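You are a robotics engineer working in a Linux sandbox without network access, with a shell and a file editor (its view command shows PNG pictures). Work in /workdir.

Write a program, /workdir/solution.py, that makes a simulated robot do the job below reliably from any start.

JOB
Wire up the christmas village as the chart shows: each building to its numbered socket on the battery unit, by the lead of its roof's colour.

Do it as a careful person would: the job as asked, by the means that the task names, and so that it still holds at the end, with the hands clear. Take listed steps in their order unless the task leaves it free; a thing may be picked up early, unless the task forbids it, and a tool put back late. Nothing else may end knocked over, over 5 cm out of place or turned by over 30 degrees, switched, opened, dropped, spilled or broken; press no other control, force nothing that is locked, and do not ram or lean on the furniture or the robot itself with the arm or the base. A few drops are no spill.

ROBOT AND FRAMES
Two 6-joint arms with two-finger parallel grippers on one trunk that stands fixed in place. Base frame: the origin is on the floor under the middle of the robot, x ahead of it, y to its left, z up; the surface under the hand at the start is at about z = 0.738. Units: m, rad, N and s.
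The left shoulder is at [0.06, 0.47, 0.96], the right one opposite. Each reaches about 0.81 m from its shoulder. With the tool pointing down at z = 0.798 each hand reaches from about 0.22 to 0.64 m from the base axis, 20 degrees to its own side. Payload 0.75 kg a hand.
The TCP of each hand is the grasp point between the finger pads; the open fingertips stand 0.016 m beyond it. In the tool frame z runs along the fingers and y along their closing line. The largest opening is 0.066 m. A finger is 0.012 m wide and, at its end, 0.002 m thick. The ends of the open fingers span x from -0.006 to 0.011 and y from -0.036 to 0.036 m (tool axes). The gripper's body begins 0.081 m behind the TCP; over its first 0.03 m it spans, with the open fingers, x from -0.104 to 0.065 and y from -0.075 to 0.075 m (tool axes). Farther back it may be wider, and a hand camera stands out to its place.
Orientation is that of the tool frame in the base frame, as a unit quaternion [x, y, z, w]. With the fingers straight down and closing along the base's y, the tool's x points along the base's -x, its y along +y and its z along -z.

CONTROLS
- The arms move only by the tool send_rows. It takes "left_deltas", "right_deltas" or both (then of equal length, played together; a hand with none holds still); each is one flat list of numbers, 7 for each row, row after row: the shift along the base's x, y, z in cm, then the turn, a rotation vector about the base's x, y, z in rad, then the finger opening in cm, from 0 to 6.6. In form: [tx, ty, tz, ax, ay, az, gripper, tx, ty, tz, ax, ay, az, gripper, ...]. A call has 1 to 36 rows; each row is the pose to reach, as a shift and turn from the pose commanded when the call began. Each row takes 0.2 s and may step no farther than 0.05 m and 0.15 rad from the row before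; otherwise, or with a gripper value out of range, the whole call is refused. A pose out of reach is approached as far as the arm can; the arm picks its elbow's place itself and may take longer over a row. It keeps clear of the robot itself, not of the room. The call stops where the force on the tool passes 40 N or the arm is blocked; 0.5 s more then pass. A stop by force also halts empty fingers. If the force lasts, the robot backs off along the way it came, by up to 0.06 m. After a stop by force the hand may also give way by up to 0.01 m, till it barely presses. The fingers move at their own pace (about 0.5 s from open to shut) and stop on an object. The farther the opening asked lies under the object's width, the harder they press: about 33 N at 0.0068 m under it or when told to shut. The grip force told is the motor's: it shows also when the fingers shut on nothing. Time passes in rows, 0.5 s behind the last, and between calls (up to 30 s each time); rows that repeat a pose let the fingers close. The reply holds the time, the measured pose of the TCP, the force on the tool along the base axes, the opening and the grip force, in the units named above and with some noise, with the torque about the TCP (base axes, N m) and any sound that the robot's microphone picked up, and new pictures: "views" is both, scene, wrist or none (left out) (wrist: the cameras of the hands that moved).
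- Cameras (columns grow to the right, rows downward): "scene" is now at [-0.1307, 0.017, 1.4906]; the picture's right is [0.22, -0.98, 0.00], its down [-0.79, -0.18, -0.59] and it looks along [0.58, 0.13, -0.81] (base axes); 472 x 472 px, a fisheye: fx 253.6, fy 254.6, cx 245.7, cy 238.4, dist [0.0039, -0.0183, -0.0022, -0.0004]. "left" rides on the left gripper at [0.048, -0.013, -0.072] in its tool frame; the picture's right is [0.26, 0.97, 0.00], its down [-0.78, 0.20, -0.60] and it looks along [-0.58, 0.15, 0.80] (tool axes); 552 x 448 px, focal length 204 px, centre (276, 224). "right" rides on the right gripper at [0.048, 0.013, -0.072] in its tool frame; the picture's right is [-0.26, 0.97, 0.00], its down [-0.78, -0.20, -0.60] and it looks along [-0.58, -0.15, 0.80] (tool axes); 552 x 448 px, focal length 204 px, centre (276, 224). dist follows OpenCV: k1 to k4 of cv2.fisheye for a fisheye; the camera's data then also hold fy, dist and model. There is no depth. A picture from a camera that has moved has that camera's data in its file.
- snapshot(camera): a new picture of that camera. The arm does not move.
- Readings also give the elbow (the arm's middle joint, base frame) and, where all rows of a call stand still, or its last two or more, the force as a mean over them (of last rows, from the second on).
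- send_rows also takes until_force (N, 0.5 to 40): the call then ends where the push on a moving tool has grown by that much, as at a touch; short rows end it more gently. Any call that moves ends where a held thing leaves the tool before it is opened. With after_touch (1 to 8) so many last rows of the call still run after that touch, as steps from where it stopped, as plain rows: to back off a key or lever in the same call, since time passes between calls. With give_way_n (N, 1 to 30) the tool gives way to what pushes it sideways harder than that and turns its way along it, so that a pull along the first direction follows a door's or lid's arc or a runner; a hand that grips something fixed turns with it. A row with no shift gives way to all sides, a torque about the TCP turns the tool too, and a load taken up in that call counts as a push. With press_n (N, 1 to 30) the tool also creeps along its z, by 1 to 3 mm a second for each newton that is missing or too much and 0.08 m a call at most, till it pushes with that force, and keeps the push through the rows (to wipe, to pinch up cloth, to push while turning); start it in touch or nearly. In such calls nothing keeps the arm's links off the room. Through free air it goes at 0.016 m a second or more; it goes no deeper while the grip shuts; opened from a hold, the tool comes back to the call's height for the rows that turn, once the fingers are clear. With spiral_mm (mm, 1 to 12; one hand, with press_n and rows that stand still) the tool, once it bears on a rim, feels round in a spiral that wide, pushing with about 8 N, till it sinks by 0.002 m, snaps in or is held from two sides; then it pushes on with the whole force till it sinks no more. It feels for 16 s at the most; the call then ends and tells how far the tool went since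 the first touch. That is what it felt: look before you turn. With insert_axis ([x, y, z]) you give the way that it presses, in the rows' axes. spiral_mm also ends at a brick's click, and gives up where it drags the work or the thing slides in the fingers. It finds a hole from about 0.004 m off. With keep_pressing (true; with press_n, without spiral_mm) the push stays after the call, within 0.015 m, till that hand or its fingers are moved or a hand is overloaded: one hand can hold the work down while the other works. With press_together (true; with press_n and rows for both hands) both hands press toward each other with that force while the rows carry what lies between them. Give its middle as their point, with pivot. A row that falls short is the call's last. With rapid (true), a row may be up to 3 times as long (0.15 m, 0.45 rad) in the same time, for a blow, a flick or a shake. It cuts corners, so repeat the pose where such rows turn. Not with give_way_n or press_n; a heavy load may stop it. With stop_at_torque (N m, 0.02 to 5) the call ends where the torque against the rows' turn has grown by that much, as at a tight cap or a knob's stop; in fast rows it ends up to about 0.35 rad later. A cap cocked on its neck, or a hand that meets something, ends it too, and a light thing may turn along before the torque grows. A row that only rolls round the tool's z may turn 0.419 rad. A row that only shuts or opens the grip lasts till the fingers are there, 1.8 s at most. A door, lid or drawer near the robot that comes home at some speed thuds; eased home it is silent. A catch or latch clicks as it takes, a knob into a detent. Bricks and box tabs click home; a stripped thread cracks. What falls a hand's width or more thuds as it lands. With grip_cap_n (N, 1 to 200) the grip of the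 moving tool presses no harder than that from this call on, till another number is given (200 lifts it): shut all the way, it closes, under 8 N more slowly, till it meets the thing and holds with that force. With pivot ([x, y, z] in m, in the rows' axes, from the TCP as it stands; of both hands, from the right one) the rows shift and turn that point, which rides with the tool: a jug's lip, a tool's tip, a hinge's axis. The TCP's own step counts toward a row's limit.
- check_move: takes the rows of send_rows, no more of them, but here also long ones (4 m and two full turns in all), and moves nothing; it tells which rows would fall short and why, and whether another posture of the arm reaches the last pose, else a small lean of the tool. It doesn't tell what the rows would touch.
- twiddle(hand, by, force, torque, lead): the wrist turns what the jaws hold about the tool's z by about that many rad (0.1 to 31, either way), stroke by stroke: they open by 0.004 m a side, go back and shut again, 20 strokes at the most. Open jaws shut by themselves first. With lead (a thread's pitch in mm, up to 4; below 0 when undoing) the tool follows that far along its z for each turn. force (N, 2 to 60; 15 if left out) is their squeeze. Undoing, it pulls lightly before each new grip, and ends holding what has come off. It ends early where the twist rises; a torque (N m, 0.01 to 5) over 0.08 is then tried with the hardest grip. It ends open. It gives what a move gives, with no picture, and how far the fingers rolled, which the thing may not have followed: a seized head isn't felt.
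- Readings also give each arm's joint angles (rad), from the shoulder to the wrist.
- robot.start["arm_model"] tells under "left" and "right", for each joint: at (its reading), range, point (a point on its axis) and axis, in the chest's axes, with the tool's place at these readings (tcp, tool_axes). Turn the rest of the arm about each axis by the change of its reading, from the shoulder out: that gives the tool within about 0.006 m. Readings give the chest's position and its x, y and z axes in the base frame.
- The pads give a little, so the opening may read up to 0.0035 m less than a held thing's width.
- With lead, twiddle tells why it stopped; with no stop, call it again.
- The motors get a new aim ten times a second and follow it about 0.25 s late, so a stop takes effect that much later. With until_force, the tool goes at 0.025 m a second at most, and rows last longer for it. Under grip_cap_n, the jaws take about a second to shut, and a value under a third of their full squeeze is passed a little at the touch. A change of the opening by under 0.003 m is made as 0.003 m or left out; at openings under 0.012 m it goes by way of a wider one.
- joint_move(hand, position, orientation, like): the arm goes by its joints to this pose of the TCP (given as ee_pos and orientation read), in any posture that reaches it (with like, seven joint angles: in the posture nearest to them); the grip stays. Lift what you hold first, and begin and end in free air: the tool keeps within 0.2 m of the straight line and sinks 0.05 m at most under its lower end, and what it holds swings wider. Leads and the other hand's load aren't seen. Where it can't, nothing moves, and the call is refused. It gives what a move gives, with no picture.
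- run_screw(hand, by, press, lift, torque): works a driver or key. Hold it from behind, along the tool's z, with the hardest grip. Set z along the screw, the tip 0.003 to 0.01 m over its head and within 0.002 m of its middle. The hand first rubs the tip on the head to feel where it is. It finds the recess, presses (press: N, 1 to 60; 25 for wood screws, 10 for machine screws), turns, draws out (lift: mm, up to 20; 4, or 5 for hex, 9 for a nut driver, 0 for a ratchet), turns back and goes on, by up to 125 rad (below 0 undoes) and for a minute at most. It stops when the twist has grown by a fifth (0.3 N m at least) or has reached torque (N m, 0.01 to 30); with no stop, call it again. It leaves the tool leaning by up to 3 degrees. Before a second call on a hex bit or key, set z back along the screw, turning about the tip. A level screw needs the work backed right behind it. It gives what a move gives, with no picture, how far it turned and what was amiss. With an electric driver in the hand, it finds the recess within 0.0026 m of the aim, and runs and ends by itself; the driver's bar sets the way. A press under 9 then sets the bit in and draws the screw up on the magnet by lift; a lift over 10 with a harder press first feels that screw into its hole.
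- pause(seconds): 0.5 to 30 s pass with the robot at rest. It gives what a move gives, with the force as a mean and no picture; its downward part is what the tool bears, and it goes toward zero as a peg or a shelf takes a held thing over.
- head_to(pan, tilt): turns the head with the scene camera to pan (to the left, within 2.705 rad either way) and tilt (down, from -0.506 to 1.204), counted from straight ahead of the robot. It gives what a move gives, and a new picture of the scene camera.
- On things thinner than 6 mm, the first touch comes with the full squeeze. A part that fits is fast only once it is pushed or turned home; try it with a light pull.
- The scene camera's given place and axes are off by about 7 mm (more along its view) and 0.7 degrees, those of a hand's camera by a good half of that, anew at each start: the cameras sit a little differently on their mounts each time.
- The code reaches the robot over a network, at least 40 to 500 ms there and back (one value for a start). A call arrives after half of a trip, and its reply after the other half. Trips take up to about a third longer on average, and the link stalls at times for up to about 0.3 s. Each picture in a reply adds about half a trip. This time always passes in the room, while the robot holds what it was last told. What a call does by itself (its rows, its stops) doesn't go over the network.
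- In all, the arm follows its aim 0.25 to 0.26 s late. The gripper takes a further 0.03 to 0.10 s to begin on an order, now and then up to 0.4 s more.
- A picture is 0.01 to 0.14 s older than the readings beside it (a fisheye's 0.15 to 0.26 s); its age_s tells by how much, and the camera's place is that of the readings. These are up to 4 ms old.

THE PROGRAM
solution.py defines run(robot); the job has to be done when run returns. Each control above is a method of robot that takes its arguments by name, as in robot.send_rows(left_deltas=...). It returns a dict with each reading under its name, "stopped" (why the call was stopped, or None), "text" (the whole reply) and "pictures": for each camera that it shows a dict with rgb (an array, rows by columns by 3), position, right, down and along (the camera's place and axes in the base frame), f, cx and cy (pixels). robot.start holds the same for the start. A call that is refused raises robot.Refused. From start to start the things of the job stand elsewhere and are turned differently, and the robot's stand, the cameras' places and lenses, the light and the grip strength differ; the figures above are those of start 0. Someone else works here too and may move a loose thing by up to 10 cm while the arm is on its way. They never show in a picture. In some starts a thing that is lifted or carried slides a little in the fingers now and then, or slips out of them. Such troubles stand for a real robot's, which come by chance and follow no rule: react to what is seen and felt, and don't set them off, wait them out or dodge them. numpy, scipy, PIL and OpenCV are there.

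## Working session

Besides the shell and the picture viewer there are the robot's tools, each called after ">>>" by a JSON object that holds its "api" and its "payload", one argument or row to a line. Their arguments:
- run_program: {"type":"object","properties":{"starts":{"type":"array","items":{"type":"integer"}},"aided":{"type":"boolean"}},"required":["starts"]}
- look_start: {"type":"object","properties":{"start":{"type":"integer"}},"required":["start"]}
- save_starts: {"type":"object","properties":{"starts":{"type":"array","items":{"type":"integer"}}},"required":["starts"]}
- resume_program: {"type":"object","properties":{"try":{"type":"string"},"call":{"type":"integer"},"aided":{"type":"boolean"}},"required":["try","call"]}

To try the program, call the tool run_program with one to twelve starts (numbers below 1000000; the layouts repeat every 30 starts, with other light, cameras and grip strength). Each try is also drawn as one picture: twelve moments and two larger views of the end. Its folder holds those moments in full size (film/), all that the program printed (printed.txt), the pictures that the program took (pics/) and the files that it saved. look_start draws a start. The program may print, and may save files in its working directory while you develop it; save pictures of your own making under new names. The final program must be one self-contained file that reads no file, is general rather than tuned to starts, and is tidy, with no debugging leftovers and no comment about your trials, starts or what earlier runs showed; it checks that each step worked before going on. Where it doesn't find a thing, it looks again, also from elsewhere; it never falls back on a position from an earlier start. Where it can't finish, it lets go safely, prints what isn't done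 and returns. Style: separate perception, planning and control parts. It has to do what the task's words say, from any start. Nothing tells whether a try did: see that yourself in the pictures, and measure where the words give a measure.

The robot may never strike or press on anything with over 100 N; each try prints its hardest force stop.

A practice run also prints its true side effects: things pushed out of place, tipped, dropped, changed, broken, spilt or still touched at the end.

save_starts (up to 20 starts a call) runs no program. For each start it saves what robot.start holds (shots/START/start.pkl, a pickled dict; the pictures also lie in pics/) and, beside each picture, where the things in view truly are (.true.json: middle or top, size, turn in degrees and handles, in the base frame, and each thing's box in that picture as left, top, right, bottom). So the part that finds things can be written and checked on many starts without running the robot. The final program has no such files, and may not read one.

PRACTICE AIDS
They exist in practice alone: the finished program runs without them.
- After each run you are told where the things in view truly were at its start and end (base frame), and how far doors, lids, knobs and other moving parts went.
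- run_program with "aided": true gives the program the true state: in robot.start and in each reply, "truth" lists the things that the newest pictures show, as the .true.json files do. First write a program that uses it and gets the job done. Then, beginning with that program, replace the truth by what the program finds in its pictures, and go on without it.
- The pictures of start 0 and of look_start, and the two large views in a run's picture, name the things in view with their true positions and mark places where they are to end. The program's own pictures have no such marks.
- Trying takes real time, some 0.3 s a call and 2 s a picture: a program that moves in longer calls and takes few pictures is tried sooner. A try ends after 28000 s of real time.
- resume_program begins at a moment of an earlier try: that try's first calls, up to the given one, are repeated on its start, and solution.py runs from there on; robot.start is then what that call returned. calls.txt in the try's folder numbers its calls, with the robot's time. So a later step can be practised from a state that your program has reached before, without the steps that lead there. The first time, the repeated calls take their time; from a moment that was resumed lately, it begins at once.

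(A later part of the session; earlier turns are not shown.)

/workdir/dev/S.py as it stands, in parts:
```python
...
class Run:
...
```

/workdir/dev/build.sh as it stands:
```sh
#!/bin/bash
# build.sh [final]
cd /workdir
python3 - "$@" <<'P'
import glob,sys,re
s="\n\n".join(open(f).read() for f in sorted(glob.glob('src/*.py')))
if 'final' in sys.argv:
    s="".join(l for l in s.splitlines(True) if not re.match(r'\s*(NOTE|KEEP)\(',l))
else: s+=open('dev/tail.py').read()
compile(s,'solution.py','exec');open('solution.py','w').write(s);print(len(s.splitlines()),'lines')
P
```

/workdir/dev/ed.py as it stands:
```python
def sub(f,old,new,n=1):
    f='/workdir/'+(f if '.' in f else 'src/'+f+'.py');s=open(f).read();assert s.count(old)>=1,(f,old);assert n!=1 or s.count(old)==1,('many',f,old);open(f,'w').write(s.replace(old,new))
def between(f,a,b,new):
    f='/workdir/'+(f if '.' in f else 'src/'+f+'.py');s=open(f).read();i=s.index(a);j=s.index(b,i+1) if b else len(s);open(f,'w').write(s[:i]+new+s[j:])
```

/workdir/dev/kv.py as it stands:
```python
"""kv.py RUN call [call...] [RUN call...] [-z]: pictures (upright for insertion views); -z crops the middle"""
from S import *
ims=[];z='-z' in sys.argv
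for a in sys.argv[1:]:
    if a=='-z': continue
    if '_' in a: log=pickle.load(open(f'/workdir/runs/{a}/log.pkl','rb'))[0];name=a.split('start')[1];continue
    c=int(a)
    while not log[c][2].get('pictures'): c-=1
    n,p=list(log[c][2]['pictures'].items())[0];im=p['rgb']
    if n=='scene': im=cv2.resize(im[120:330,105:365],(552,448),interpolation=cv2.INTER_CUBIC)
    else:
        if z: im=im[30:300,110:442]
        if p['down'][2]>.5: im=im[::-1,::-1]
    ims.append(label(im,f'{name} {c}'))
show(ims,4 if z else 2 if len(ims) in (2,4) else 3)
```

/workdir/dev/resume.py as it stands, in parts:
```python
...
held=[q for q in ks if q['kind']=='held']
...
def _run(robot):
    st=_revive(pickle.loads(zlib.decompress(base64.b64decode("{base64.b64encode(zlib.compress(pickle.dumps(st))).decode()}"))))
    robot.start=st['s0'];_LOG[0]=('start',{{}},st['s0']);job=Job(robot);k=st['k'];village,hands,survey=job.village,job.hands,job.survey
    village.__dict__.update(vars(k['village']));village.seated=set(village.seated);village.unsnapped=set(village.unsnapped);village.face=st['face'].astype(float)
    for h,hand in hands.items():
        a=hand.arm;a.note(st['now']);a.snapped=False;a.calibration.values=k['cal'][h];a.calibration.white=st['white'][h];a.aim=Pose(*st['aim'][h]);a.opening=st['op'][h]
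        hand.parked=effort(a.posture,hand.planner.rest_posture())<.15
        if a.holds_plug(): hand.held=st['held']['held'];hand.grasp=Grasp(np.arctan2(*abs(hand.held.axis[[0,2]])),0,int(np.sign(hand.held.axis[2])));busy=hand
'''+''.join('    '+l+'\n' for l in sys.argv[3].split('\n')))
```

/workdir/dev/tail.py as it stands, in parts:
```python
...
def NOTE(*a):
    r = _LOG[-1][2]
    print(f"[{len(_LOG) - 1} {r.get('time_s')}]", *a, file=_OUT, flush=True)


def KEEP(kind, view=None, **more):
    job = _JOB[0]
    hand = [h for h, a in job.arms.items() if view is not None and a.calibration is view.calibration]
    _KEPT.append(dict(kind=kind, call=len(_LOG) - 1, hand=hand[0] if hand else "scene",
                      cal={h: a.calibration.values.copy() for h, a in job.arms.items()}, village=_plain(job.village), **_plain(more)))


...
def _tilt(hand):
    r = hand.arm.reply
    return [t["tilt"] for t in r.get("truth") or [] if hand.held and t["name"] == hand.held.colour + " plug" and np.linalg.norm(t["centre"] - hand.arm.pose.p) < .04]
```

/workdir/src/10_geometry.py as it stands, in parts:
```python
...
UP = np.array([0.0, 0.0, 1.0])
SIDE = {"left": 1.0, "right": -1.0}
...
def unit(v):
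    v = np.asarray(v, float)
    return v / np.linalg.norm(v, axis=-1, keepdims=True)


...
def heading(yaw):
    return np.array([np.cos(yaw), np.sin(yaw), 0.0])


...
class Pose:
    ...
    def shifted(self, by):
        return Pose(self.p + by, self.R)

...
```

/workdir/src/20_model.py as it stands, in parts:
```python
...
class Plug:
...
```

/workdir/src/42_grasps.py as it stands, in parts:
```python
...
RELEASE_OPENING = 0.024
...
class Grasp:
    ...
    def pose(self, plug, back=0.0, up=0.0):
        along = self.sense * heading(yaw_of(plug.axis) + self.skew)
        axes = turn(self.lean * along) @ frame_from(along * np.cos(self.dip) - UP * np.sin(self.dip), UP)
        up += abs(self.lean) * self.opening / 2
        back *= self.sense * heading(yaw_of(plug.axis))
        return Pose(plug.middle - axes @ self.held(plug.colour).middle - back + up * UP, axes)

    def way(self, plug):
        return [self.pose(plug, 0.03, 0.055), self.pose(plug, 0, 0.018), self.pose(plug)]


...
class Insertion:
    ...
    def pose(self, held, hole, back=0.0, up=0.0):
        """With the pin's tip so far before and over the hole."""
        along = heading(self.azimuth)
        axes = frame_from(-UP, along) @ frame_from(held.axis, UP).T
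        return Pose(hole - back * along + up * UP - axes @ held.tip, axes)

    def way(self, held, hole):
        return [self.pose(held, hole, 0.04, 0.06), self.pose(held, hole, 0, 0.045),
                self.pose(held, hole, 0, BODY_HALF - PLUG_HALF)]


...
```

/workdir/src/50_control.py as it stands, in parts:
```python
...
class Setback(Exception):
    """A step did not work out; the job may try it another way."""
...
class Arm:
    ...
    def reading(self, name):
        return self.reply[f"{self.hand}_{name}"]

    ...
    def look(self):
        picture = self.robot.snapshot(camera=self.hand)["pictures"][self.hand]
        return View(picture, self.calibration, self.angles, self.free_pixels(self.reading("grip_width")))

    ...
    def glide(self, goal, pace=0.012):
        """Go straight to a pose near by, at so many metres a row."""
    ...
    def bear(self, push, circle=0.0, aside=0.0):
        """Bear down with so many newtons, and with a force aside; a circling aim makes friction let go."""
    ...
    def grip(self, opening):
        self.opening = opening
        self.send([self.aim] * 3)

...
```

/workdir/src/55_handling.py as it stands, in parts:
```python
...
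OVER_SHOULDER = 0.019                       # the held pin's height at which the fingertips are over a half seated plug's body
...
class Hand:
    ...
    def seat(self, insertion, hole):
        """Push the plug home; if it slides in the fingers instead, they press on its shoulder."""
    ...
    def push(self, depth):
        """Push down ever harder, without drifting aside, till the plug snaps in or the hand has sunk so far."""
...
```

```bash
cd /workdir/dev; grep "^\[3[3-9][0-9] " ../runs/032_start79/notes.txt | grep -v glide | cut -c1-90 | awk 'NR<22||/SHOULDER|HOME|press (5|17|32)/'; python3 kv.py 032_start79 333 337 363 380 399 438
```

```text
[330 None]   held [ 2.3 -0.2 10.8] 47.8 0.35
[330 None] INSERT orange lead at the building [ 0.4951 -0.2432  0.7649] -13 0.404783637356
[332 559.9]  go right 4 [ 48.  22. 117. -75.  42. 121.]
[333 None]   held [ 2.8 -0.3 11.3] 47.8 0.52
[333 None]   hole [0.6 0.  0. ] [ 495.7 -243.2  764.9]
[335 None]   held [ 2.7 -0.5 11.2] 47.8 0.58
[335 None]   hole [-0.3  0.3  0. ] [ 495.  -242.8  765.4]
[337 None]   held [ 2.5 -0.6 11. ] 47.8 0.58
[337 None]   hole [-0.6  0.   0. ] [ 495.7 -243.2  764.7]
[346 577.5]   ENTER True 4 -2.6 [-1.9 -0.6 -4.6] []
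[347 578.6]   press 5 [ 0. -0.  0.] [-1.23, -0.18, 8.01] [] 0.0104
[348 579.8]   press 8 [ 0.1 -0.  -0.1] [0.47, 0.03, 10.37] [] 0.0104
[349 581.0]   press 11 [ 0.  -0.1 -0.2] [0.04, 0.28, 13.11] [] 0.0104
[350 582.2]   press 14 [ 0.  -0.1 -1. ] [1.94, 0.63, 16.43] [] 0.0104
[351 583.4]   press 17 [ 0.1 -0.2 -1.2] [1.57, 0.6, 18.92] [] 0.0104
[352 584.6]   press 20 [ 0.1 -0.3 -1.3] [2.31, 0.26, 21.52] [] 0.0104
[353 585.7]   press 23 [ 0.1 -0.1 -1.6] [2.19, -1.12, 23.89] [] 0.0104
[354 586.9]   press 26 [-0.1  0.  -2.8] [0.81, -0.67, 26.63] [] 0.0104
[355 588.1]   press 29 [-0.2 -0.1 -3.1] [2.56, -0.22, 27.73] [] 0.0104
[356 589.3]   press 32 [-0.6 -0.5 -5.6] [5.14, 0.63, 27.26] [] 0.0104
[357 590.5]   press 35 [ -2.  -0. -10.] [6.47, 1.67, 31.36] [] 0.0105
[358 591.9]   HOME False 32 [ -2.6   0.6 -10.1] []
[362 598.2]   SHOULDER 0.0043
[364 599.5]   press 5 [ 0.5 -0.1  0.3] [-0.01, 0.31, 7.95] [] 0.0041
[368 604.2]   press 17 [-0.3  1.  -0.5] [-1.94, 1.91, 19.82] [] 0.0041
[373 610.2]   press 32 [-0.3  0.4 -2.6] [3.74, 2.3, 30.95] [] 0.0043
[375 612.8]   HOME False 32 [-0.4  0.7 -3. ] []
[379 618.1]   SHOULDER 0.0043
[381 619.4]   press 5 [-0.  -0.1  0.1] [1.65, 0.57, 5.46] [] 0.0043
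[385 624.1]   press 17 [-0.8  0.4 -1.1] [-1.68, 1.65, 20.94] [] 0.0041
[390 630.1]   press 32 [ 0.3 -0.  -2.7] [3.08, 1.56, 30.4] [] 0.0043
[392 632.6]   HOME False 32 [ 0.6  0.7 -3.4] []
```

View /workdir/dev/v/a.png

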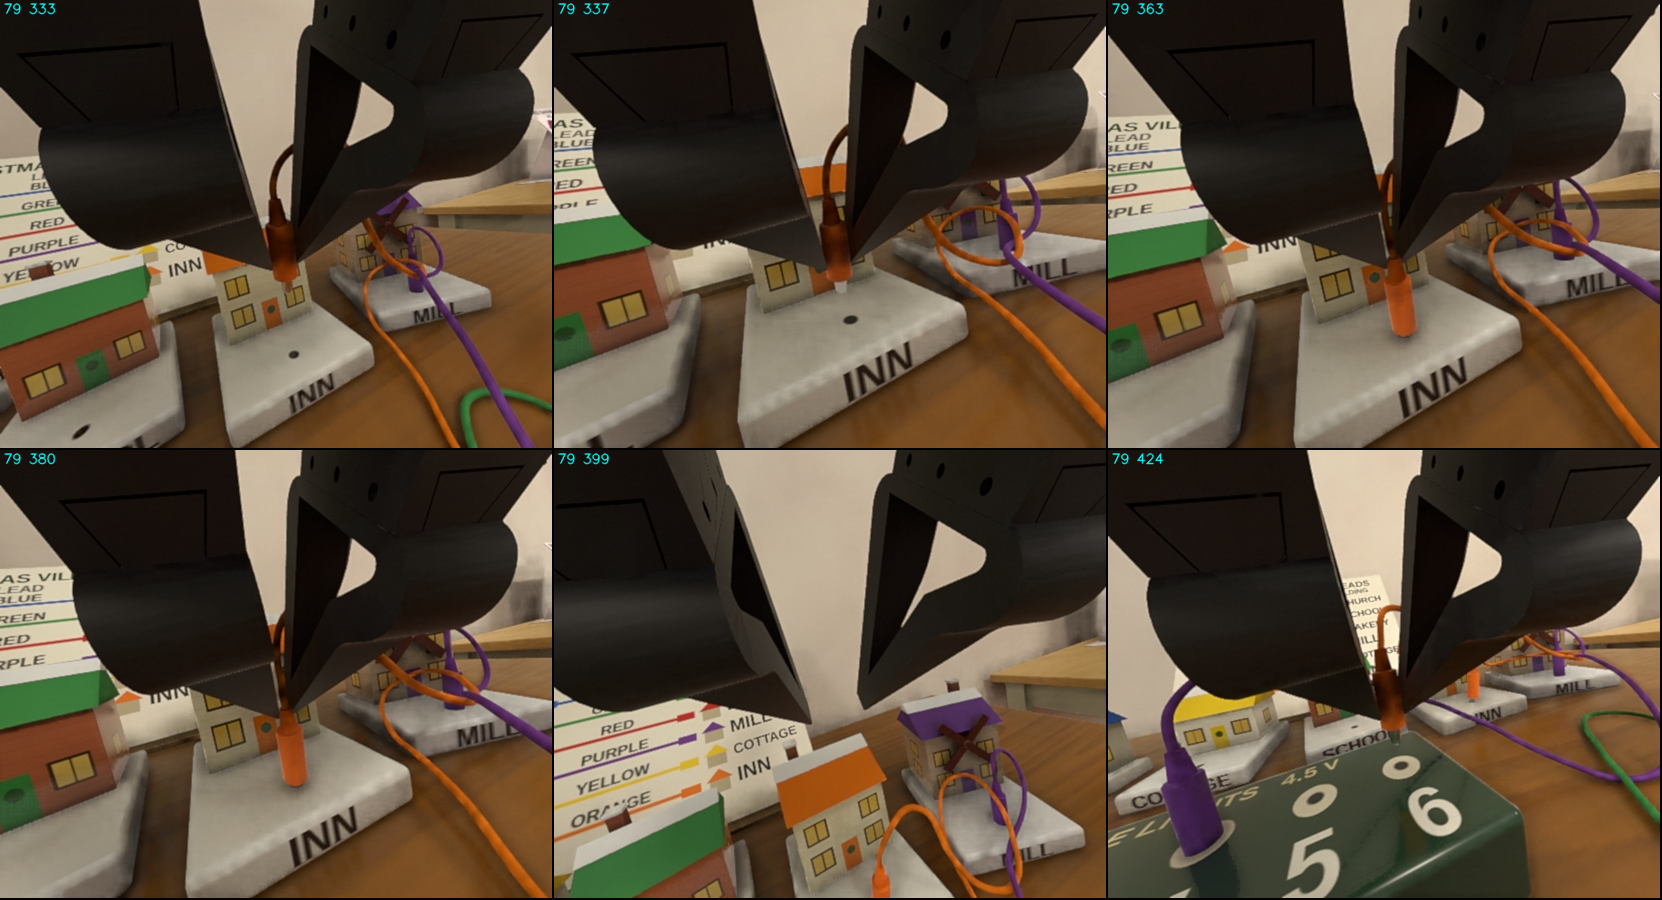

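```bash
cd /workdir/dev; python3 - <<'E'
from S import *
R=Run('032_start79')
print([(i,r.get('heard')) for i,(n,k,r) in enumerate(R.log) if r.get('heard')])
E
python3 resume.py 032_start79 399 "
a=hands['right'].arm
v=survey.look_down_on(village.buildings['orange'].p+[-.02,-.05,0])
for t in _LOG[-1][2]['truth']: print(t['name'],t.get('centre'),t.get('tilt'))"
```

```text
[(154, 'snap'), (199, 'snap'), (439, 'snap'), (488, 'snap'), (534, 'snap'), (582, 'snap'), (625, 'snap'), (672, 'snap'), (718, 'snap'), (763, 'snap'), (807, 'snap')]
2243 lines
```

>>> {"api": "resume_program", "payload": {
  "try": "032_start79",
  "call": 399,
  "aided": true
}}

```text
start 79: the program ran to its end; ended at 649 s after 4 calls; force stops 0; side effects: none; picture: runs/033_start79/film.png
truly, at the start (base frame, m): red lead middle [0.276, 0.247, 0.746]; red plug middle [0.267, 0.089, 0.75], turned -177.0 degrees; red plug middle [0.305, 0.091, 0.75], turned -176.0 degrees; blue lead middle [0.337, 0.319, 0.746]; blue plug middle [0.34, 0.175, 0.75], turned -171.0 degrees; blue plug middle [0.378, 0.181, 0.75], turned -171.0 degrees; yellow lead middle [0.45, 0.281, 0.746]; yellow plug middle [0.43, 0.138, 0.75], turned 179.0 degrees; yellow plug middle [0.466, 0.138, 0.75], turned 179.0 degrees; green lead middle [0.32, -0.275, 0.747]; green plug middle [0.249, -0.15, 0.75], turned 23.0 degrees; green plug middle [0.284, -0.135, 0.75], turned 23.0 degrees; orange lead middle [0.382, -0.362, 0.749]; orange plug middle [0.314, -0.222, 0.75], turned 22.0 degrees; orange plug middle [0.353, -0.236, 0.75], turned 19.0 degrees; purple lead middle [0.396, -0.399, 0.748]
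truly, at the end (base frame, m): red lead middle [0.276, 0.247, 0.746]; red plug middle [0.267, 0.089, 0.75], turned -177.0 degrees; red plug middle [0.305, 0.091, 0.75], turned -176.0 degrees; blue lead middle [0.337, 0.319, 0.746]; blue plug middle [0.34, 0.175, 0.75], turned -171.0 degrees; blue plug middle [0.378, 0.181, 0.75], turned -171.0 degrees; yellow lead middle [0.45, 0.281, 0.746]; yellow plug middle [0.43, 0.138, 0.75], turned 179.0 degrees; yellow plug middle [0.466, 0.138, 0.75], turned 179.0 degrees; green lead middle [0.346, -0.246, 0.747]; orange lead middle [0.467, -0.301, 0.78]; orange plug middle [0.49, -0.246, 0.781], turned 52.0 degrees; orange plug middle [0.38, -0.182, 0.751], turned 11.0 degrees; purple lead middle [0.431, -0.24, 0.79]; purple plug middle [0.493, -0.374, 0.776], turned 63.0 degrees; model inn middle [0.532, -0.245, 0.805], turned -92.0 degrees
red lead [0.276, 0.247, 0.746] None
red plug [0.267, 0.089, 0.75] 90
red plug [0.305, 0.091, 0.75] 90
blue lead [0.337, 0.319, 0.746] None
blue plug [0.34, 0.175, 0.75] 90
blue plug [0.378, 0.181, 0.75] 90
yellow lead [0.45, 0.281, 0.746] None
yellow plug [0.43, 0.138, 0.75] 90
yellow plug [0.466, 0.138, 0.75] 90
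green lead [0.346, -0.246, 0.747] None
green plug [0.25, -0.149, 0.75] 90
green plug [0.265, -0.122, 0.75] 90
orange lead [0.467, -0.301, 0.78] None
orange plug [0.49, -0.246, 0.781] 9
orange plug [0.38, -0.182, 0.751] 87
purple lead [0.431, -0.24, 0.79] None
```

```bash
cd /workdir/dev; cat > t.py <<'E'
import glob,re,collections
C=collections.Counter()
for f in sorted(glob.glob('/workdir/runs/02[247]_*/notes.txt')+glob.glob('/workdir/runs/032_*/notes.txt')):
    P=[];ent=''
    for l in open(f):
        if 'ENTER' in l: ent=l.split('ENTER')[1].strip();first=True
        if m:=re.search(r'press (\d+) \[(.*?)\] \[.*?\] \[(.*?)\]',l): P.append((int(m[1]),float(m[2].split()[2]),m[3]))
        if 'HOME' in l:
            ok='True' in l
            if not ok or not first: print(f.split('/')[3][1:3],f.split('/')[3][9:],l.split()[0][1:],'first' if first else 'shoulder',ok,re.sub(r'\s+',' ',ent) if first else '',' '.join(f'{a}:{b}/{c}' for a,b,c in P[1::2]+P[-1:]))
            elif P: C[P[max(0,len(P)-2)][2]]+=1
            P=[];first=False
print(C)
E
python3 t.py | cut -c1-170
```

```text
Traceback (most recent call last):
  File "/workdir/dev/t.py", line 10, in <module>
    if not ok or not first: print(f.split('/')[3][1:3],f.split('/')[3][9:],l.split()[0][1:],'first' if first else 'shoulder',ok,re.sub(r'\s+',' ',ent) if first else '',' '.join(f'{a}:{b}/{c}' for a,b,c in P[1::2]+P[-1:]))
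                     ^^^^^
NameError: name 'first' is not defined. Did you mean: 'list'?
```

```bash
cd /workdir/dev; sed -i "s/P=\[\];ent=''/P=[];ent='';first=True/; s/02\[247\]/02[47]/" t.py; python3 t.py | cut -c1-170
```

```text
24 36 224 shoulder True  11:-8.7/1 14:-10.6/1
24 36 267 shoulder True  11:-6.7/1 14:-8.9/1
24 36 311 shoulder True  11:-5.3/0 14:-9.6/0
24 36 356 shoulder True  11:-4.3/1 17:-8.6/1 17:-8.6/1
24 36 400 shoulder True  11:-4.9/1 14:-8.6/1
24 36 447 shoulder True  11:-6.6/1 14:-9.9/1
24 36 522 shoulder True  11:-9.8/1 11:-9.8/1
24 36 567 shoulder True  11:-4.7/4 17:-6.5/4 20:-8.8/4
24 36 615 shoulder True  11:-5.2/0 17:-6.3/1 20:-10.4/0
24 36 659 shoulder True  11:-9.7/1 11:-9.7/1
24 36 702 shoulder True  11:-5.0/1 17:-9.4/2 17:-9.4/2
24 37 267 shoulder False  11:-11.5/25 17:-11.6/26 23:-11.6/26 29:-11.6/26 29:-11.7/26
24 37 360 shoulder True  11:-3.9/0 17:-8.2/3 17:-8.2/3
24 37 404 shoulder True  11:-4.5/5 17:-5.6/7 20:-14.1/1
24 37 450 shoulder True  11:-5.0/1 17:-9.7/1 17:-9.7/1
24 37 492 shoulder True  11:-4.5/1 14:-8.8/2
24 37 536 shoulder True  11:-5.1/2 14:-9.1/2
24 37 590 shoulder True  11:-8.1/1 11:-8.1/1
24 37 652 shoulder True  11:-3.8/1 17:-6.0/1 20:-9.0/0
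24 37 694 shoulder True  11:-8.6/1 11:-8.6/1
24 37 738 shoulder True  11:-5.4/3 14:-8.6/1
24 38 193 shoulder True  11:-4.3/1 17:-9.4/1 17:-9.4/1
24 38 247 shoulder True  11:-4.8/1 14:-8.9/2
24 38 333 shoulder True  11:-4.6/1 17:-9.1/1 17:-9.1/1
24 38 377 shoulder True  11:-4.9/1 14:-7.7/1
24 38 433 shoulder True  11:-5.0/1 17:-8.9/1 17:-8.9/1
24 38 497 shoulder True  11:-4.6/6 17:-5.3/5 20:-8.3/5
24 38 542 shoulder True  11:-7.7/1 14:-10.1/2
24 38 589 shoulder True  11:-4.9/1 17:-8.6/3 17:-8.6/3
24 38 634 shoulder True  11:-9.8/1 11:-9.8/1
24 38 713 shoulder True  11:-6.3/6 17:-6.7/6 20:-9.3/5
24 39 204 shoulder True  11:-5.2/1 17:-9.4/1 17:-9.4/1
24 39 251 shoulder True  11:-6.3/1 17:-8.9/2 20:-11.3/1
24 39 299 shoulder True  11:-3.9/1 17:-4.7/0 23:-9.2/4 23:-9.2/4
24 39 345 shoulder True  11:-8.8/2 14:-10.5/2
24 39 417 shoulder True  11:-7.9/3 14:-10.1/3
24 39 462 shoulder True  11:-6.3/0 17:-10.8/0 17:-10.8/0
24 39 507 shoulder True  11:-4.7/1 17:-5.6/1 20:-9.8/1
24 39 554 shoulder True  11:-5.1/2 17:-6.4/2 20:-10.8/2
24 39 597 shoulder True  11:-10.1/1 11:-10.1/1
24 39 645 shoulder True  11:-5.2/1 17:-10.0/1 17:-10.0/1
24 39 689 shoulder True  11:-5.8/1 17:-10.8/2 17:-10.8/2
24 40 187 shoulder True  11:-9.6/1 11:-9.6/1
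24 40 231 shoulder True  11:-5.2/1 17:-9.0/2 17:-9.0/2
24 40 277 shoulder True  11:-4.5/6 17:-5.4/6 23:-9.9/4 23:-9.9/4
24 40 322 shoulder True  11:-4.8/1 17:-9.4/1 17:-9.4/1
24 40 363 shoulder True  11:-10.1/2 11:-10.1/2
24 40 409 shoulder True  11:-3.9/1 17:-6.8/1 20:-9.5/0
24 40 452 shoulder True  11:-4.7/1 14:-8.4/1
24 40 496 shoulder True  11:-5.4/1 14:-9.7/2
24 40 541 shoulder True  11:-4.6/1 17:-10.0/1 17:-10.0/1
24 40 585 shoulder True  11:-9.0/2 11:-9.0/2
24 41 195 shoulder True  11:-5.4/1 17:-10.4/1 17:-10.4/1
24 41 239 shoulder True  11:-5.4/1 17:-11.5/3 17:-11.5/3
24 41 280 shoulder True  11:-10.5/1 11:-10.5/1
24 41 321 shoulder True  11:-8.0/1 11:-8.0/1
24 41 365 shoulder True  11:-7.0/1 14:-9.9/1
24 41 412 shoulder True  11:-5.6/0 17:-6.6/0 20:-10.8/1
24 41 454 shoulder True  11:-10.6/1 11:-10.6/1
24 41 496 shoulder True  11:-8.5/1 14:-10.9/1
24 41 540 shoulder True  11:-5.4/1 17:-10.1/1 17:-10.1/1
24 41 586 shoulder True  11:-5.3/0 17:-9.6/0 17:-9.6/0
24 41 658 shoulder True  11:-6.4/1 14:-9.2/1
24 42 189 shoulder True  11:-5.6/1 17:-6.4/1 20:-10.9/2
24 42 231 shoulder True  11:-9.2/1 11:-9.2/1
24 42 271 shoulder True  8:-8.3/1
24 42 316 shoulder True  11:-9.3/1 11:-9.3/1
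24 42 363 shoulder True  11:-5.7/4 17:-6.5/4 20:-10.0/4
24 42 408 shoulder True  11:-5.0/1 17:-8.6/0 17:-8.6/0
24 42 670 shoulder True  11:-4.4/1 14:-8.0/0
24 42 995 shoulder True  11:-4.8/1 17:-8.8/1 17:-8.8/1
24 42 1070 shoulder True  11:-8.9/1 14:-10.4/0
24 43 199 shoulder False  11:-5.2/1 17:-6.4/1 23:-8.5/5 29:-13.8/5 29:-13.8/5
24 43 330 shoulder True  11:-5.7/3 14:-9.7/3
24 43 446 shoulder True  11:-4.6/8 17:-7.2/8 20:-14.1/0
24 43 631 shoulder True  11:-4.0/1 14:-6.7/1
24 43 746 shoulder True  11:-4.9/1 17:-9.4/0 17:-9.4/0
24 43 850 shoulder True  11:-4.5/1 17:-9.7/3 17:-9.7/3
24 43 1563 shoulder True  11:-3.8/1 17:-8.8/1 17:-8.8/1
24 44 211 shoulder True  11:-3.4/3 17:-4.3/3 20:-9.1/2
24 44 254 shoulder True  11:-9.4/1 11:-9.4/1
24 44 328 shoulder True  11:-6.9/1 17:-10.2/2 17:-10.2/2
24 44 376 shoulder True  11:-3.7/1 17:-8.9/2 17:-8.9/2
24 44 420 shoulder True  11:-5.5/4 17:-6.4/4 20:-9.8/4
24 44 465 shoulder True  11:-3.8/2 17:-6.6/2 20:-9.0/2
24 44 511 shoulder True  11:-4.5/1 14:-8.9/1
24 44 555 shoulder True  11:-4.6/0 14:-7.9/1
24 44 632 shoulder False  11:-3.5/0 17:-6.1/9 23:-12.8/12 29:-12.4/11 29:-12.5/12
24 44 718 shoulder True  11:-5.0/1 14:-8.3/1
24 45 192 shoulder True  11:-9.4/1 11:-9.4/1
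24 45 334 shoulder True  11:-2.8/6 17:-7.7/2 17:-7.7/2
24 45 397 shoulder True  11:-4.2/1 17:-9.2/2 17:-9.2/2
24 45 444 shoulder True  11:-4.5/2 17:-5.4/2 20:-9.5/2
24 45 555 shoulder True  11:-9.4/2 11:-9.4/2
24 45 598 shoulder True  8:-9.6/2
24 45 643 shoulder True  11:-6.1/2 14:-10.2/1
24 45 686 shoulder True  11:-5.0/1 17:-9.7/1 17:-9.7/1
24 45 729 shoulder True  11:-5.3/0 14:-9.6/1
24 45 771 shoulder True  11:-5.6/6 17:-11.4/3 17:-11.4/3
24 45 844 shoulder True  11:-5.0/1 14:-9.3/1
27 51 813 first False True 9 1.5 [ 9.7 13.4 -0.6] [2] 8:0.0/2 14:0.1/2 20:0.2/2 26:-1.3/2 29:-12.4/4
27 52 715 first False True 9 -0.5 [10.1 7.5 -2.6] [18] 8:-0.0/18 14:-1.3/21 20:-4.1/25 26:-4.8/26 32:-5.6/27 35:-6.1/28
27 55 653 first False True 9 -2.1 [ 5.3 -0.1 -3.6] [13] 8:-2.1/16 14:-2.6/19 20:-2.7/19 26:-3.9/19 29:-9.3/13
27 55 809 first False True 6.5 -1.5 [ 2.9 0.1 -5.7] [9] 8:-0.0/9 14:-1.2/9 20:-1.6/10 26:-2.4/10 29:-8.8/4
27 55 820 shoulder True  8:-1.6/4 14:-2.2/4 17:-3.4/4
27 58 976 first False True 9 -1.4 [ 7.5 -3. -3.7] [24] 8:-0.6/27 14:-1.5/30 20:-2.8/34 26:-8.9/42 26:-8.9/42
27 58 1058 first False True 9 -0.7 [ 9.5 -2.9 -2.7] [16, 90] 8:-0.3/17, 90 14:-1.3/21, 90 20:-1.9/22, 90 26:-3.9/26, 90 32:-4.3/27, 90 35:-4.6/27, 90
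32 62 522 first False True 4 1.2 [-0.7 0.3 -2.4] [] 8:-0.0/ 14:-4.6/ 20:-4.7/ 26:-10.5/ 26:-10.5/
32 62 534 shoulder True  8:-0.1/ 14:-1.4/ 20:-3.0/ 20:-3.0/
32 77 800 first False True 9 -0.5 [ 3.1 0.9 -2.4] [] 8:0.1/ 14:-0.3/ 20:-4.3/ 26:-4.6/ 32:-6.1/ 35:-9.8/
32 77 811 shoulder True  8:-0.1/ 14:-0.2/ 17:-2.1/
32 79 358 first False True 4 -2.6 [-1.9 -0.6 -4.6] [] 8:-0.1/ 14:-1.0/ 20:-1.3/ 26:-2.8/ 32:-5.6/ 35:-10.0/
32 79 375 shoulder False  8:0.2/ 14:-0.5/ 20:-1.2/ 26:-1.4/ 32:-2.6/ 35:-3.2/
32 79 392 shoulder False  8:-0.0/ 14:-0.4/ 20:-1.3/ 26:-1.4/ 32:-2.7/ 35:-3.5/
32 80 660 first False True 6.5 -0.8 [-3. -0.5 -3.6] [] 8:-0.1/ 14:-1.5/ 20:-3.1/ 26:-3.9/ 29:-11.5/
32 80 672 shoulder True  8:-0.8/ 14:-1.1/ 20:-3.2/ 20:-3.2/
32 84 947 first False True 9 0.8 [ 7. 0.4 -4.5] [] 8:-0.5/ 14:-3.1/ 20:-3.4/ 26:-6.8/ 32:-6.8/ 35:-6.8/
32 85 629 first False True 6.5 0.2 [ 1.1 -0.2 -3.3] [] 8:-0.4/ 14:-2.2/ 20:-6.1/ 23:-8.8/
32 85 642 shoulder True  8:-0.2/ 14:-0.3/ 20:-0.6/ 23:-4.5/
Counter({'': 131, '1': 83, '2': 25, '0': 20, '4': 3, '3': 3, '6': 2, '5': 2, '12': 1})
```

```bash
cd /workdir/dev; python3 - <<'E'
from ed import *
between('55_handling','    def seat(self','    def push(self','''    def seat(self, insertion, hole):
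        """Push the plug till it snaps home.

        If it slides in the fingers instead, they press on its shoulder, and rock it; one that stays jammed is drawn out.
        """
        arm = self.arm
        self.push(0.008)
        for _ in range(2):
            if not arm.snapped and self.grip_anew(insertion, hole, OVER_SHOULDER):
                self.push(0.016)
                self.rock()
        if not arm.snapped:
            self.grip_anew(insertion, hole, -0.004)
            arm.glide(arm.pose.shifted(0.012 * UP), 0.003)
            raise Setback("the plug did not snap home")

    def grip_anew(self, insertion, hole, up):
        """Shut the fingers where they would hold a plug so far over the hole; tells whether they have anything."""
        arm = self.arm
        arm.grip(RELEASE_OPENING)
        self.held = self.grasp.held(self.held.colour)
        for pace in (0.006, 0.002):
            arm.glide(insertion.pose(self.held, hole, 0, up), pace)
        arm.grip(0)
        NOTE("  SHOULDER", up, arm.reading("grip_width"))
        KEEP("shoulder", arm.look())
        return arm.reading("grip_width") > 0.001

    def rock(self):
        """Lean a plug to all sides under a firm push, so that it comes upright on the way."""
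        arm, start = self.arm, self.arm.pose.p
        for yaw in np.radians([0, 180, 90, 270, 45, 225, 135, 315]):
            if arm.snapped or np.linalg.norm(arm.pose.p - start) > 0.014:
                break
            arm.bear(24, aside=7 * heading(yaw))
            NOTE("  rock", round(np.degrees(yaw)), np.round((arm.pose.p - start) * 1e3, 1), arm.reading("mean force"), _tilt(self), arm.snapped)
        arm.bear(0)

''')
E
python3 resume.py 032_start79 358 "
h=busy;a=h.arm;ins=Insertion(np.radians(-13));hole=np.array([.4957,-.2432,.7647])
a.look();a.bear(0);print(_tilt(h))
try: h.seat(ins,hole);h.let_go()
except Setback as s: print(s);h.recover()
print(a.snapped)"
```

```text
2265 lines
```

>>> {"api": "resume_program", "payload": {
  "try": "032_start79",
  "call": 358,
  "aided": true
}}

```text
start 79: the program ran to its end; ended at 685 s after 76 calls; force stops 0; side effects: village inn tipped; village orange lead a is still touched; picture: runs/034_start79/film.png
truly, at the start (base frame, m): red lead middle [0.276, 0.247, 0.746]; red plug middle [0.267, 0.089, 0.75], turned -177.0 degrees; red plug middle [0.305, 0.091, 0.75], turned -176.0 degrees; blue lead middle [0.337, 0.319, 0.746]; blue plug middle [0.34, 0.175, 0.75], turned -171.0 degrees; blue plug middle [0.378, 0.181, 0.75], turned -171.0 degrees; yellow lead middle [0.45, 0.281, 0.746]; yellow plug middle [0.43, 0.138, 0.75], turned 179.0 degrees; yellow plug middle [0.466, 0.138, 0.75], turned 179.0 degrees; green lead middle [0.32, -0.275, 0.747]; green plug middle [0.249, -0.15, 0.75], turned 23.0 degrees; green plug middle [0.284, -0.135, 0.75], turned 23.0 degrees; orange lead middle [0.382, -0.362, 0.749]; orange plug middle [0.314, -0.222, 0.75], turned 22.0 degrees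; orange plug middle [0.353, -0.236, 0.75], turned 19.0 degrees; purple lead middle [0.396, -0.399, 0.748]
truly, at the end (base frame, m): red lead middle [0.276, 0.247, 0.746]; red plug middle [0.267, 0.089, 0.75], turned -177.0 degrees; red plug middle [0.305, 0.091, 0.75], turned -176.0 degrees; blue lead middle [0.337, 0.319, 0.746]; blue plug middle [0.34, 0.175, 0.75], turned -171.0 degrees; blue plug middle [0.378, 0.181, 0.75], turned -171.0 degrees; yellow lead middle [0.45, 0.281, 0.746]; yellow plug middle [0.43, 0.138, 0.75], turned 179.0 degrees; yellow plug middle [0.466, 0.138, 0.75], turned 179.0 degrees; green lead middle [0.345, -0.247, 0.747]; orange lead middle [0.453, -0.3, 0.818]; orange plug middle [0.463, -0.238, 0.896], turned 52.0 degrees; purple lead middle [0.423, -0.234, 0.802]; purple plug middle [0.493, -0.374, 0.776], turned 63.0 degrees; model inn middle [0.495, -0.242, 0.806], turned -86.0 degrees; model school middle [0.557, -0.114, 0.8], turned -84.0 degrees
[15]
the plug did not snap home
CRASH n.axis, (np.inf, None, None)
                 ^^^^^^^^^^^^^
AttributeError: 'NoneType' object has no attribute 'middle'
```

```bash
cd /workdir/dev; cut -c1-120 ../runs/034_start79/notes.txt | head -70
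```

```text
[3 594.4]   press 5 [ 0.1 -0.2 -0. ] [4.08, 0.97, 4.67] [15] 0.0104
[4 595.5]   press 8 [-0.  -0.1 -0.2] [2.31, -0.76, 10.41] [15] 0.0104
[5 596.7]   press 11 [-0.1 -0.2 -0.3] [2.47, 0.71, 15.41] [15] 0.0104
[6 597.9]   press 14 [ 0.1 -0.3 -0.3] [-0.51, -0.76, 19.46] [16] 0.0104
[7 599.1]   press 17 [ 0.  -0.4 -0.3] [0.43, -1.42, 21.84] [16] 0.0104
[8 600.3]   press 20 [ 0.  -0.4 -0.3] [0.75, -1.62, 23.12] [16] 0.0104
[9 601.5]   press 23 [ 0.3 -0.3 -0.3] [0.5, -1.79, 26.43] [16] 0.0104
[10 602.6]   press 26 [ 0.3 -0.4 -0.3] [1.36, -2.32, 28.93] [16] 0.0104
[11 603.8]   press 29 [ 0.3 -0.5 -0.3] [1.7, -3.22, 31.29] [16] 0.0104
[12 605.0]   press 32 [ 0.4 -0.4 -0.3] [1.11, -1.98, 32.78] [16] 0.0104
[13 606.2]   press 35 [ 0.3 -0.5 -0.3] [1.85, -2.83, 35.82] [16] 0.0104
[14 607.6]   HOME False 32 [-0.2  0.1 -0.1] [16]
[16 611.2]   glide [ 6.5 -0.8 34.1] [-1.8  2.4 -2.5] [-0.53, -0.12, -2.77] 
[17 612.6]   glide [ 1.8 -2.4  2.5] [-0.9  1.4 -0.2] [0.19, 0.44, -2.7] 
[18 614.1]   SHOULDER 0.019 0.0037
[20 615.4]   press 5 [ 0.  -0.4  0. ] [0.82, 0.28, 6.63] [10] 0.0037
[21 616.5]   press 8 [-0.2 -0.1 -0.2] [0.85, -0.1, 11.15] [11] 0.0036
[22 617.7]   press 11 [-0.2  0.6 -0.4] [-0.39, 0.5, 15.12] [11] 0.0036
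[23 618.9]   press 14 [-0.8 -0.  -1. ] [-1.86, 1.16, 18.56] [12] 0.0034
[24 620.1]   press 17 [-0.8  0.2 -1. ] [-2.25, 0.38, 20.42] [12] 0.0034
[25 621.2]   press 20 [-0.7  1.4 -1.6] [-2.14, 1.61, 22.91] [13] 0.0034
[26 622.4]   press 23 [-0.7  1.3 -1.7] [-2.25, 1.33, 26.84] [13] 0.0034
[27 623.6]   press 26 [-0.4  1.1 -1.9] [-1.64, 1.83, 29.89] [13] 0.0034
[28 624.8]   press 29 [-0.2  0.9 -2.2] [-1.41, 1.27, 32.13] [13] 0.0034
[29 626.0]   press 32 [-0.2  0.8 -2.2] [-1.57, 0.31, 32.91] [13] 0.0034
[30 627.1]   press 35 [-0.1  0.4 -2.5] [1.16, 1.96, 34.52] [14] 0.0036
[31 628.5]   HOME False 32 [-0.5 -0.  -3.4] [14]
[32 629.7]   rock 0 [ 1.6 -0.3 -0.8] [-2.18, 0.86, 22.12] [14] False
[33 630.9]   rock 180 [ 1.4 -0.5 -0.9] [2.91, -0.98, 29.86] [14] False
[34 632.1]   rock 90 [ 1.5 -0.2 -0.9] [1.01, -5.87, 28.59] [14] False
[35 633.3]   rock 270 [ 2.7 -4.3 -1.9] [2.02, 4.58, 25.1] [13] False
[36 634.4]   rock 45 [ 3.3 -3.7 -2.9] [-0.4, -3.83, 25.61] [13] False
[37 635.6]   rock 225 [ 3.7 -4.1 -3.1] [4.52, 3.9, 28.69] [13] False
[38 636.8]   rock 135 [ 3.6 -3.1 -3.4] [5.06, -2.51, 27.77] [14] False
[39 638.0]   rock 315 [ 4.2 -4.5 -4.1] [0.18, 3.4, 24.69] [13] False
[42 641.9]   glide [-2.8  3.4  7.3] [-2.4 -0.3 -1.5] [-0.41, -0.22, -2.38] 
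[43 643.3]   glide [2.4 0.3 1.5] [-1.2  0.4 -0.9] [-0.8, -0.12, -1.8] 
[44 644.7]   SHOULDER 0.019 0.0043
[46 646.0]   press 5 [ 0.1 -0.3  0. ] [0.89, 1.33, 7.29] [11] 0.0043
[47 647.2]   press 8 [ 0.1 -0.3 -0. ] [0.35, 0.29, 11.43] [11] 0.0041
[48 648.4]   press 11 [-0.1 -0.  -0.2] [0.43, 0.46, 15.01] [11] 0.0041
[49 649.5]   press 14 [-0.2  0.1 -0.2] [-0.01, 0.57, 16.59] [11] 0.0041
[50 650.7]   press 17 [-1.1  1.  -0.7] [-1.61, -0.17, 19.92] [13] 0.0043
[51 651.9]   press 20 [-1.2  0.9 -0.8] [0.91, 3.22, 23.74] [14] 0.0043
[52 653.1]   press 23 [-1.1  0.8 -0.8] [-0.34, 1.34, 24.22] [14] 0.0043
[53 654.3]   press 26 [-1.1  0.8 -0.9] [-1.03, 0.65, 26.35] [14] 0.0043
[54 655.5]   press 29 [-1.   0.6 -0.9] [0.12, 2.35, 29.43] [14] 0.0043
[55 656.6]   press 32 [-1.   0.6 -1.5] [0.46, 2.05, 30.56] [14] 0.0043
[56 657.8]   press 35 [-0.9  0.4 -2.4] [2.62, 1.57, 31.92] [14] 0.0046
[57 659.2]   HOME False 32 [-1.3  0.9 -2.3] [14]
[58 660.4]   rock 0 [ 0.4 -0.3 -0.2] [-2.58, 0.58, 22.58] [14] False
[59 661.6]   rock 180 [ 0.3 -0.5 -0.2] [4.63, 0.25, 29.76] [14] False
[60 662.7]   rock 90 [ 0.1 -0.2 -0.2] [3.48, -4.61, 28.08] [14] False
[61 663.9]   rock 270 [ 0.5 -0.7 -0.4] [2.31, 5.06, 28.42] [14] False
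[62 665.1]   rock 45 [ 0.4 -0.  -0.5] [-1.35, -3.85, 28.01] [14] False
[63 666.3]   rock 225 [ 0.5 -0.5 -0.6] [2.51, 3.53, 28.36] [14] False
[64 667.5]   rock 135 [ 0.3 -0.2 -0.7] [2.23, -3.78, 28.75] [14] False
[65 668.6]   rock 315 [ 0.6 -0.4 -0.8] [-2.43, 4.11, 26.27] [14] False
[68 673.0]   glide [  2.1  -1.2 -18.8] [-1.  -0.5 -1. ] [-1.79, -1.46, 0.99] 
[69 674.2]   glide [1.  0.5 1. ] [-0.5 -0.1 -0.9] [-2.15, -1.47, 1.47] 
[70 675.6]   SHOULDER -0.004 0.0104
[72 677.7]   glide [ 0.  0. 12.] [-2.1 -1.8 -8.5] [3.39, 1.51, -6.64] 
[72 677.7] raised the plug did not snap home
[73 679.1]   glide [ 5.8 -1.4 12. ] [-4.7  0.9 -7.5] [-0.98, 0.46, -6.1] 
[74 680.5]   glide [10.6 -2.4 15.5] [-5.   1.  -6.6] [-1.63, 0.05, -5.03] 
[75 682.5]   glide [ 5.  -1.  51.6] [-2.3 -3.9 -8.2] [0.8, -0.1, -7.18] 
[76 684.7]   glide [-33.6  12.7  58.2] [ 0.  -0.3 -1.1] [2.31, 1.76, -1.23] 
[76 684.7] CRASH Traceback (most recent call last):
  File "solution.py", line 2286, in _run
    try: h.seat(ins,hole);h.let_go()
```

```bash
cd /workdir/dev; python3 - <<'E'
from ed import *
between('55_handling','    def seat(self','    def push(self','''    def seat(self, insertion, hole):
        """Push the plug till it snaps home.

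        If it slides in the fingers instead, they take it by its sleeve, set it upright and press on its shoulder.
        """
        arm = self.arm
        self.push(0.008)
        for ahead in (0, 0.005, -0.005, 0.009):
            if arm.snapped:
                return
            arm.grip(RELEASE_OPENING)
            for pace in (0.006, 0.002):
                arm.glide(insertion.pose(self.grasp.held(self.held.colour), hole, 0, OVER_SHOULDER), pace)
            KEEP("shoulder", arm.look(), hole=hole, pose=arm.pose)
            NOTE("  open", _tilt(self))
            arm.grip(0)
            NOTE("  SHOULDER", arm.reading("grip_width"), _tilt(self))
            if arm.reading("grip_width") > 0.001:
                upright = arm.pose.shifted(ahead * heading(insertion.azimuth))
                for _ in range(2):
                    arm.glide(upright, 0.002)
                KEEP("shoulder", arm.look(), hole=hole, pose=arm.pose)
                self.push(0.016)

''')
sub('dev/tail.py','''    return [t["tilt"] for t''','''    return [(t["tilt"], *np.round((t["centre"][:2] - hand.village.buildings[hand.held.colour].p[:2]) * 1e3).tolist()) if hand.arm.pose.p[0] > hand.village.unit.p[0] + .05 else t["tilt"] for t''')
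sub('dev/resume.py','busy=hand\n','hand.origin=Plug(hand.held.colour,village.unit.p+[-.05,SIDE[h]*.2,-.03],heading(-SIDE[h]*1.57));busy=hand\n')
E
python3 resume.py 032_start79 337 "
h=busy;a=h.arm;ins=Insertion(np.radians(-13));hole=np.array([.4957,-.2432,.7647])
a.look();print(_tilt(h),[t for t in _LOG[-1][2]['truth'] if 'inn' in t['name'] or 'orange plug' in t['name']])
h.enter(ins,hole-.0014*heading(ins.azimuth))
h.seat(ins,hole);h.let_go()
print(a.snapped)"
```

```text
2251 lines
```

>>> {"api": "resume_program", "payload": {
  "try": "032_start79",
  "call": 337,
  "aided": true
}}

```text
start 79: the program ran to its end; ended at 674 s after 91 calls; force stops 0; side effects: none; picture: runs/035_start79/film.png
truly, at the start (base frame, m): red lead middle [0.276, 0.247, 0.746]; red plug middle [0.267, 0.089, 0.75], turned -177.0 degrees; red plug middle [0.305, 0.091, 0.75], turned -176.0 degrees; blue lead middle [0.337, 0.319, 0.746]; blue plug middle [0.34, 0.175, 0.75], turned -171.0 degrees; blue plug middle [0.378, 0.181, 0.75], turned -171.0 degrees; yellow lead middle [0.45, 0.281, 0.746]; yellow plug middle [0.43, 0.138, 0.75], turned 179.0 degrees; yellow plug middle [0.466, 0.138, 0.75], turned 179.0 degrees; green lead middle [0.32, -0.275, 0.747]; green plug middle [0.249, -0.15, 0.75], turned 23.0 degrees; green plug middle [0.284, -0.135, 0.75], turned 23.0 degrees; orange lead middle [0.382, -0.362, 0.749]; orange plug middle [0.314, -0.222, 0.75], turned 22.0 degrees; orange plug middle [0.353, -0.236, 0.75], turned 19.0 degrees; purple lead middle [0.396, -0.399, 0.748]
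truly, at the end (base frame, m): red lead middle [0.276, 0.247, 0.746]; red plug middle [0.267, 0.089, 0.75], turned -177.0 degrees; red plug middle [0.305, 0.091, 0.75], turned -176.0 degrees; blue lead middle [0.337, 0.319, 0.746]; blue plug middle [0.34, 0.175, 0.75], turned -171.0 degrees; blue plug middle [0.378, 0.181, 0.75], turned -171.0 degrees; yellow lead middle [0.45, 0.281, 0.746]; yellow plug middle [0.43, 0.138, 0.75], turned 179.0 degrees; yellow plug middle [0.466, 0.138, 0.75], turned 179.0 degrees; green lead middle [0.346, -0.246, 0.747]; orange lead middle [0.468, -0.3, 0.78]; orange plug middle [0.487, -0.249, 0.778], turned 55.0 degrees; purple lead middle [0.431, -0.239, 0.79]; purple plug middle [0.493, -0.374, 0.776], turned 63.0 degrees; model inn middle [0.528, -0.248, 0.805], turned -90.0 degrees; model school middle [0.557, -0.114, 0.8], turned -84.0 degrees
[] [{'name': 'orange plug', 'centre': [0.491, -0.242, 0.799], 'size': [0.012, 0.012, 0.046], 'yaw': 49.0, 'tilt': 13, 'foot_top_z': [0.775, 0.823]}]
False
```

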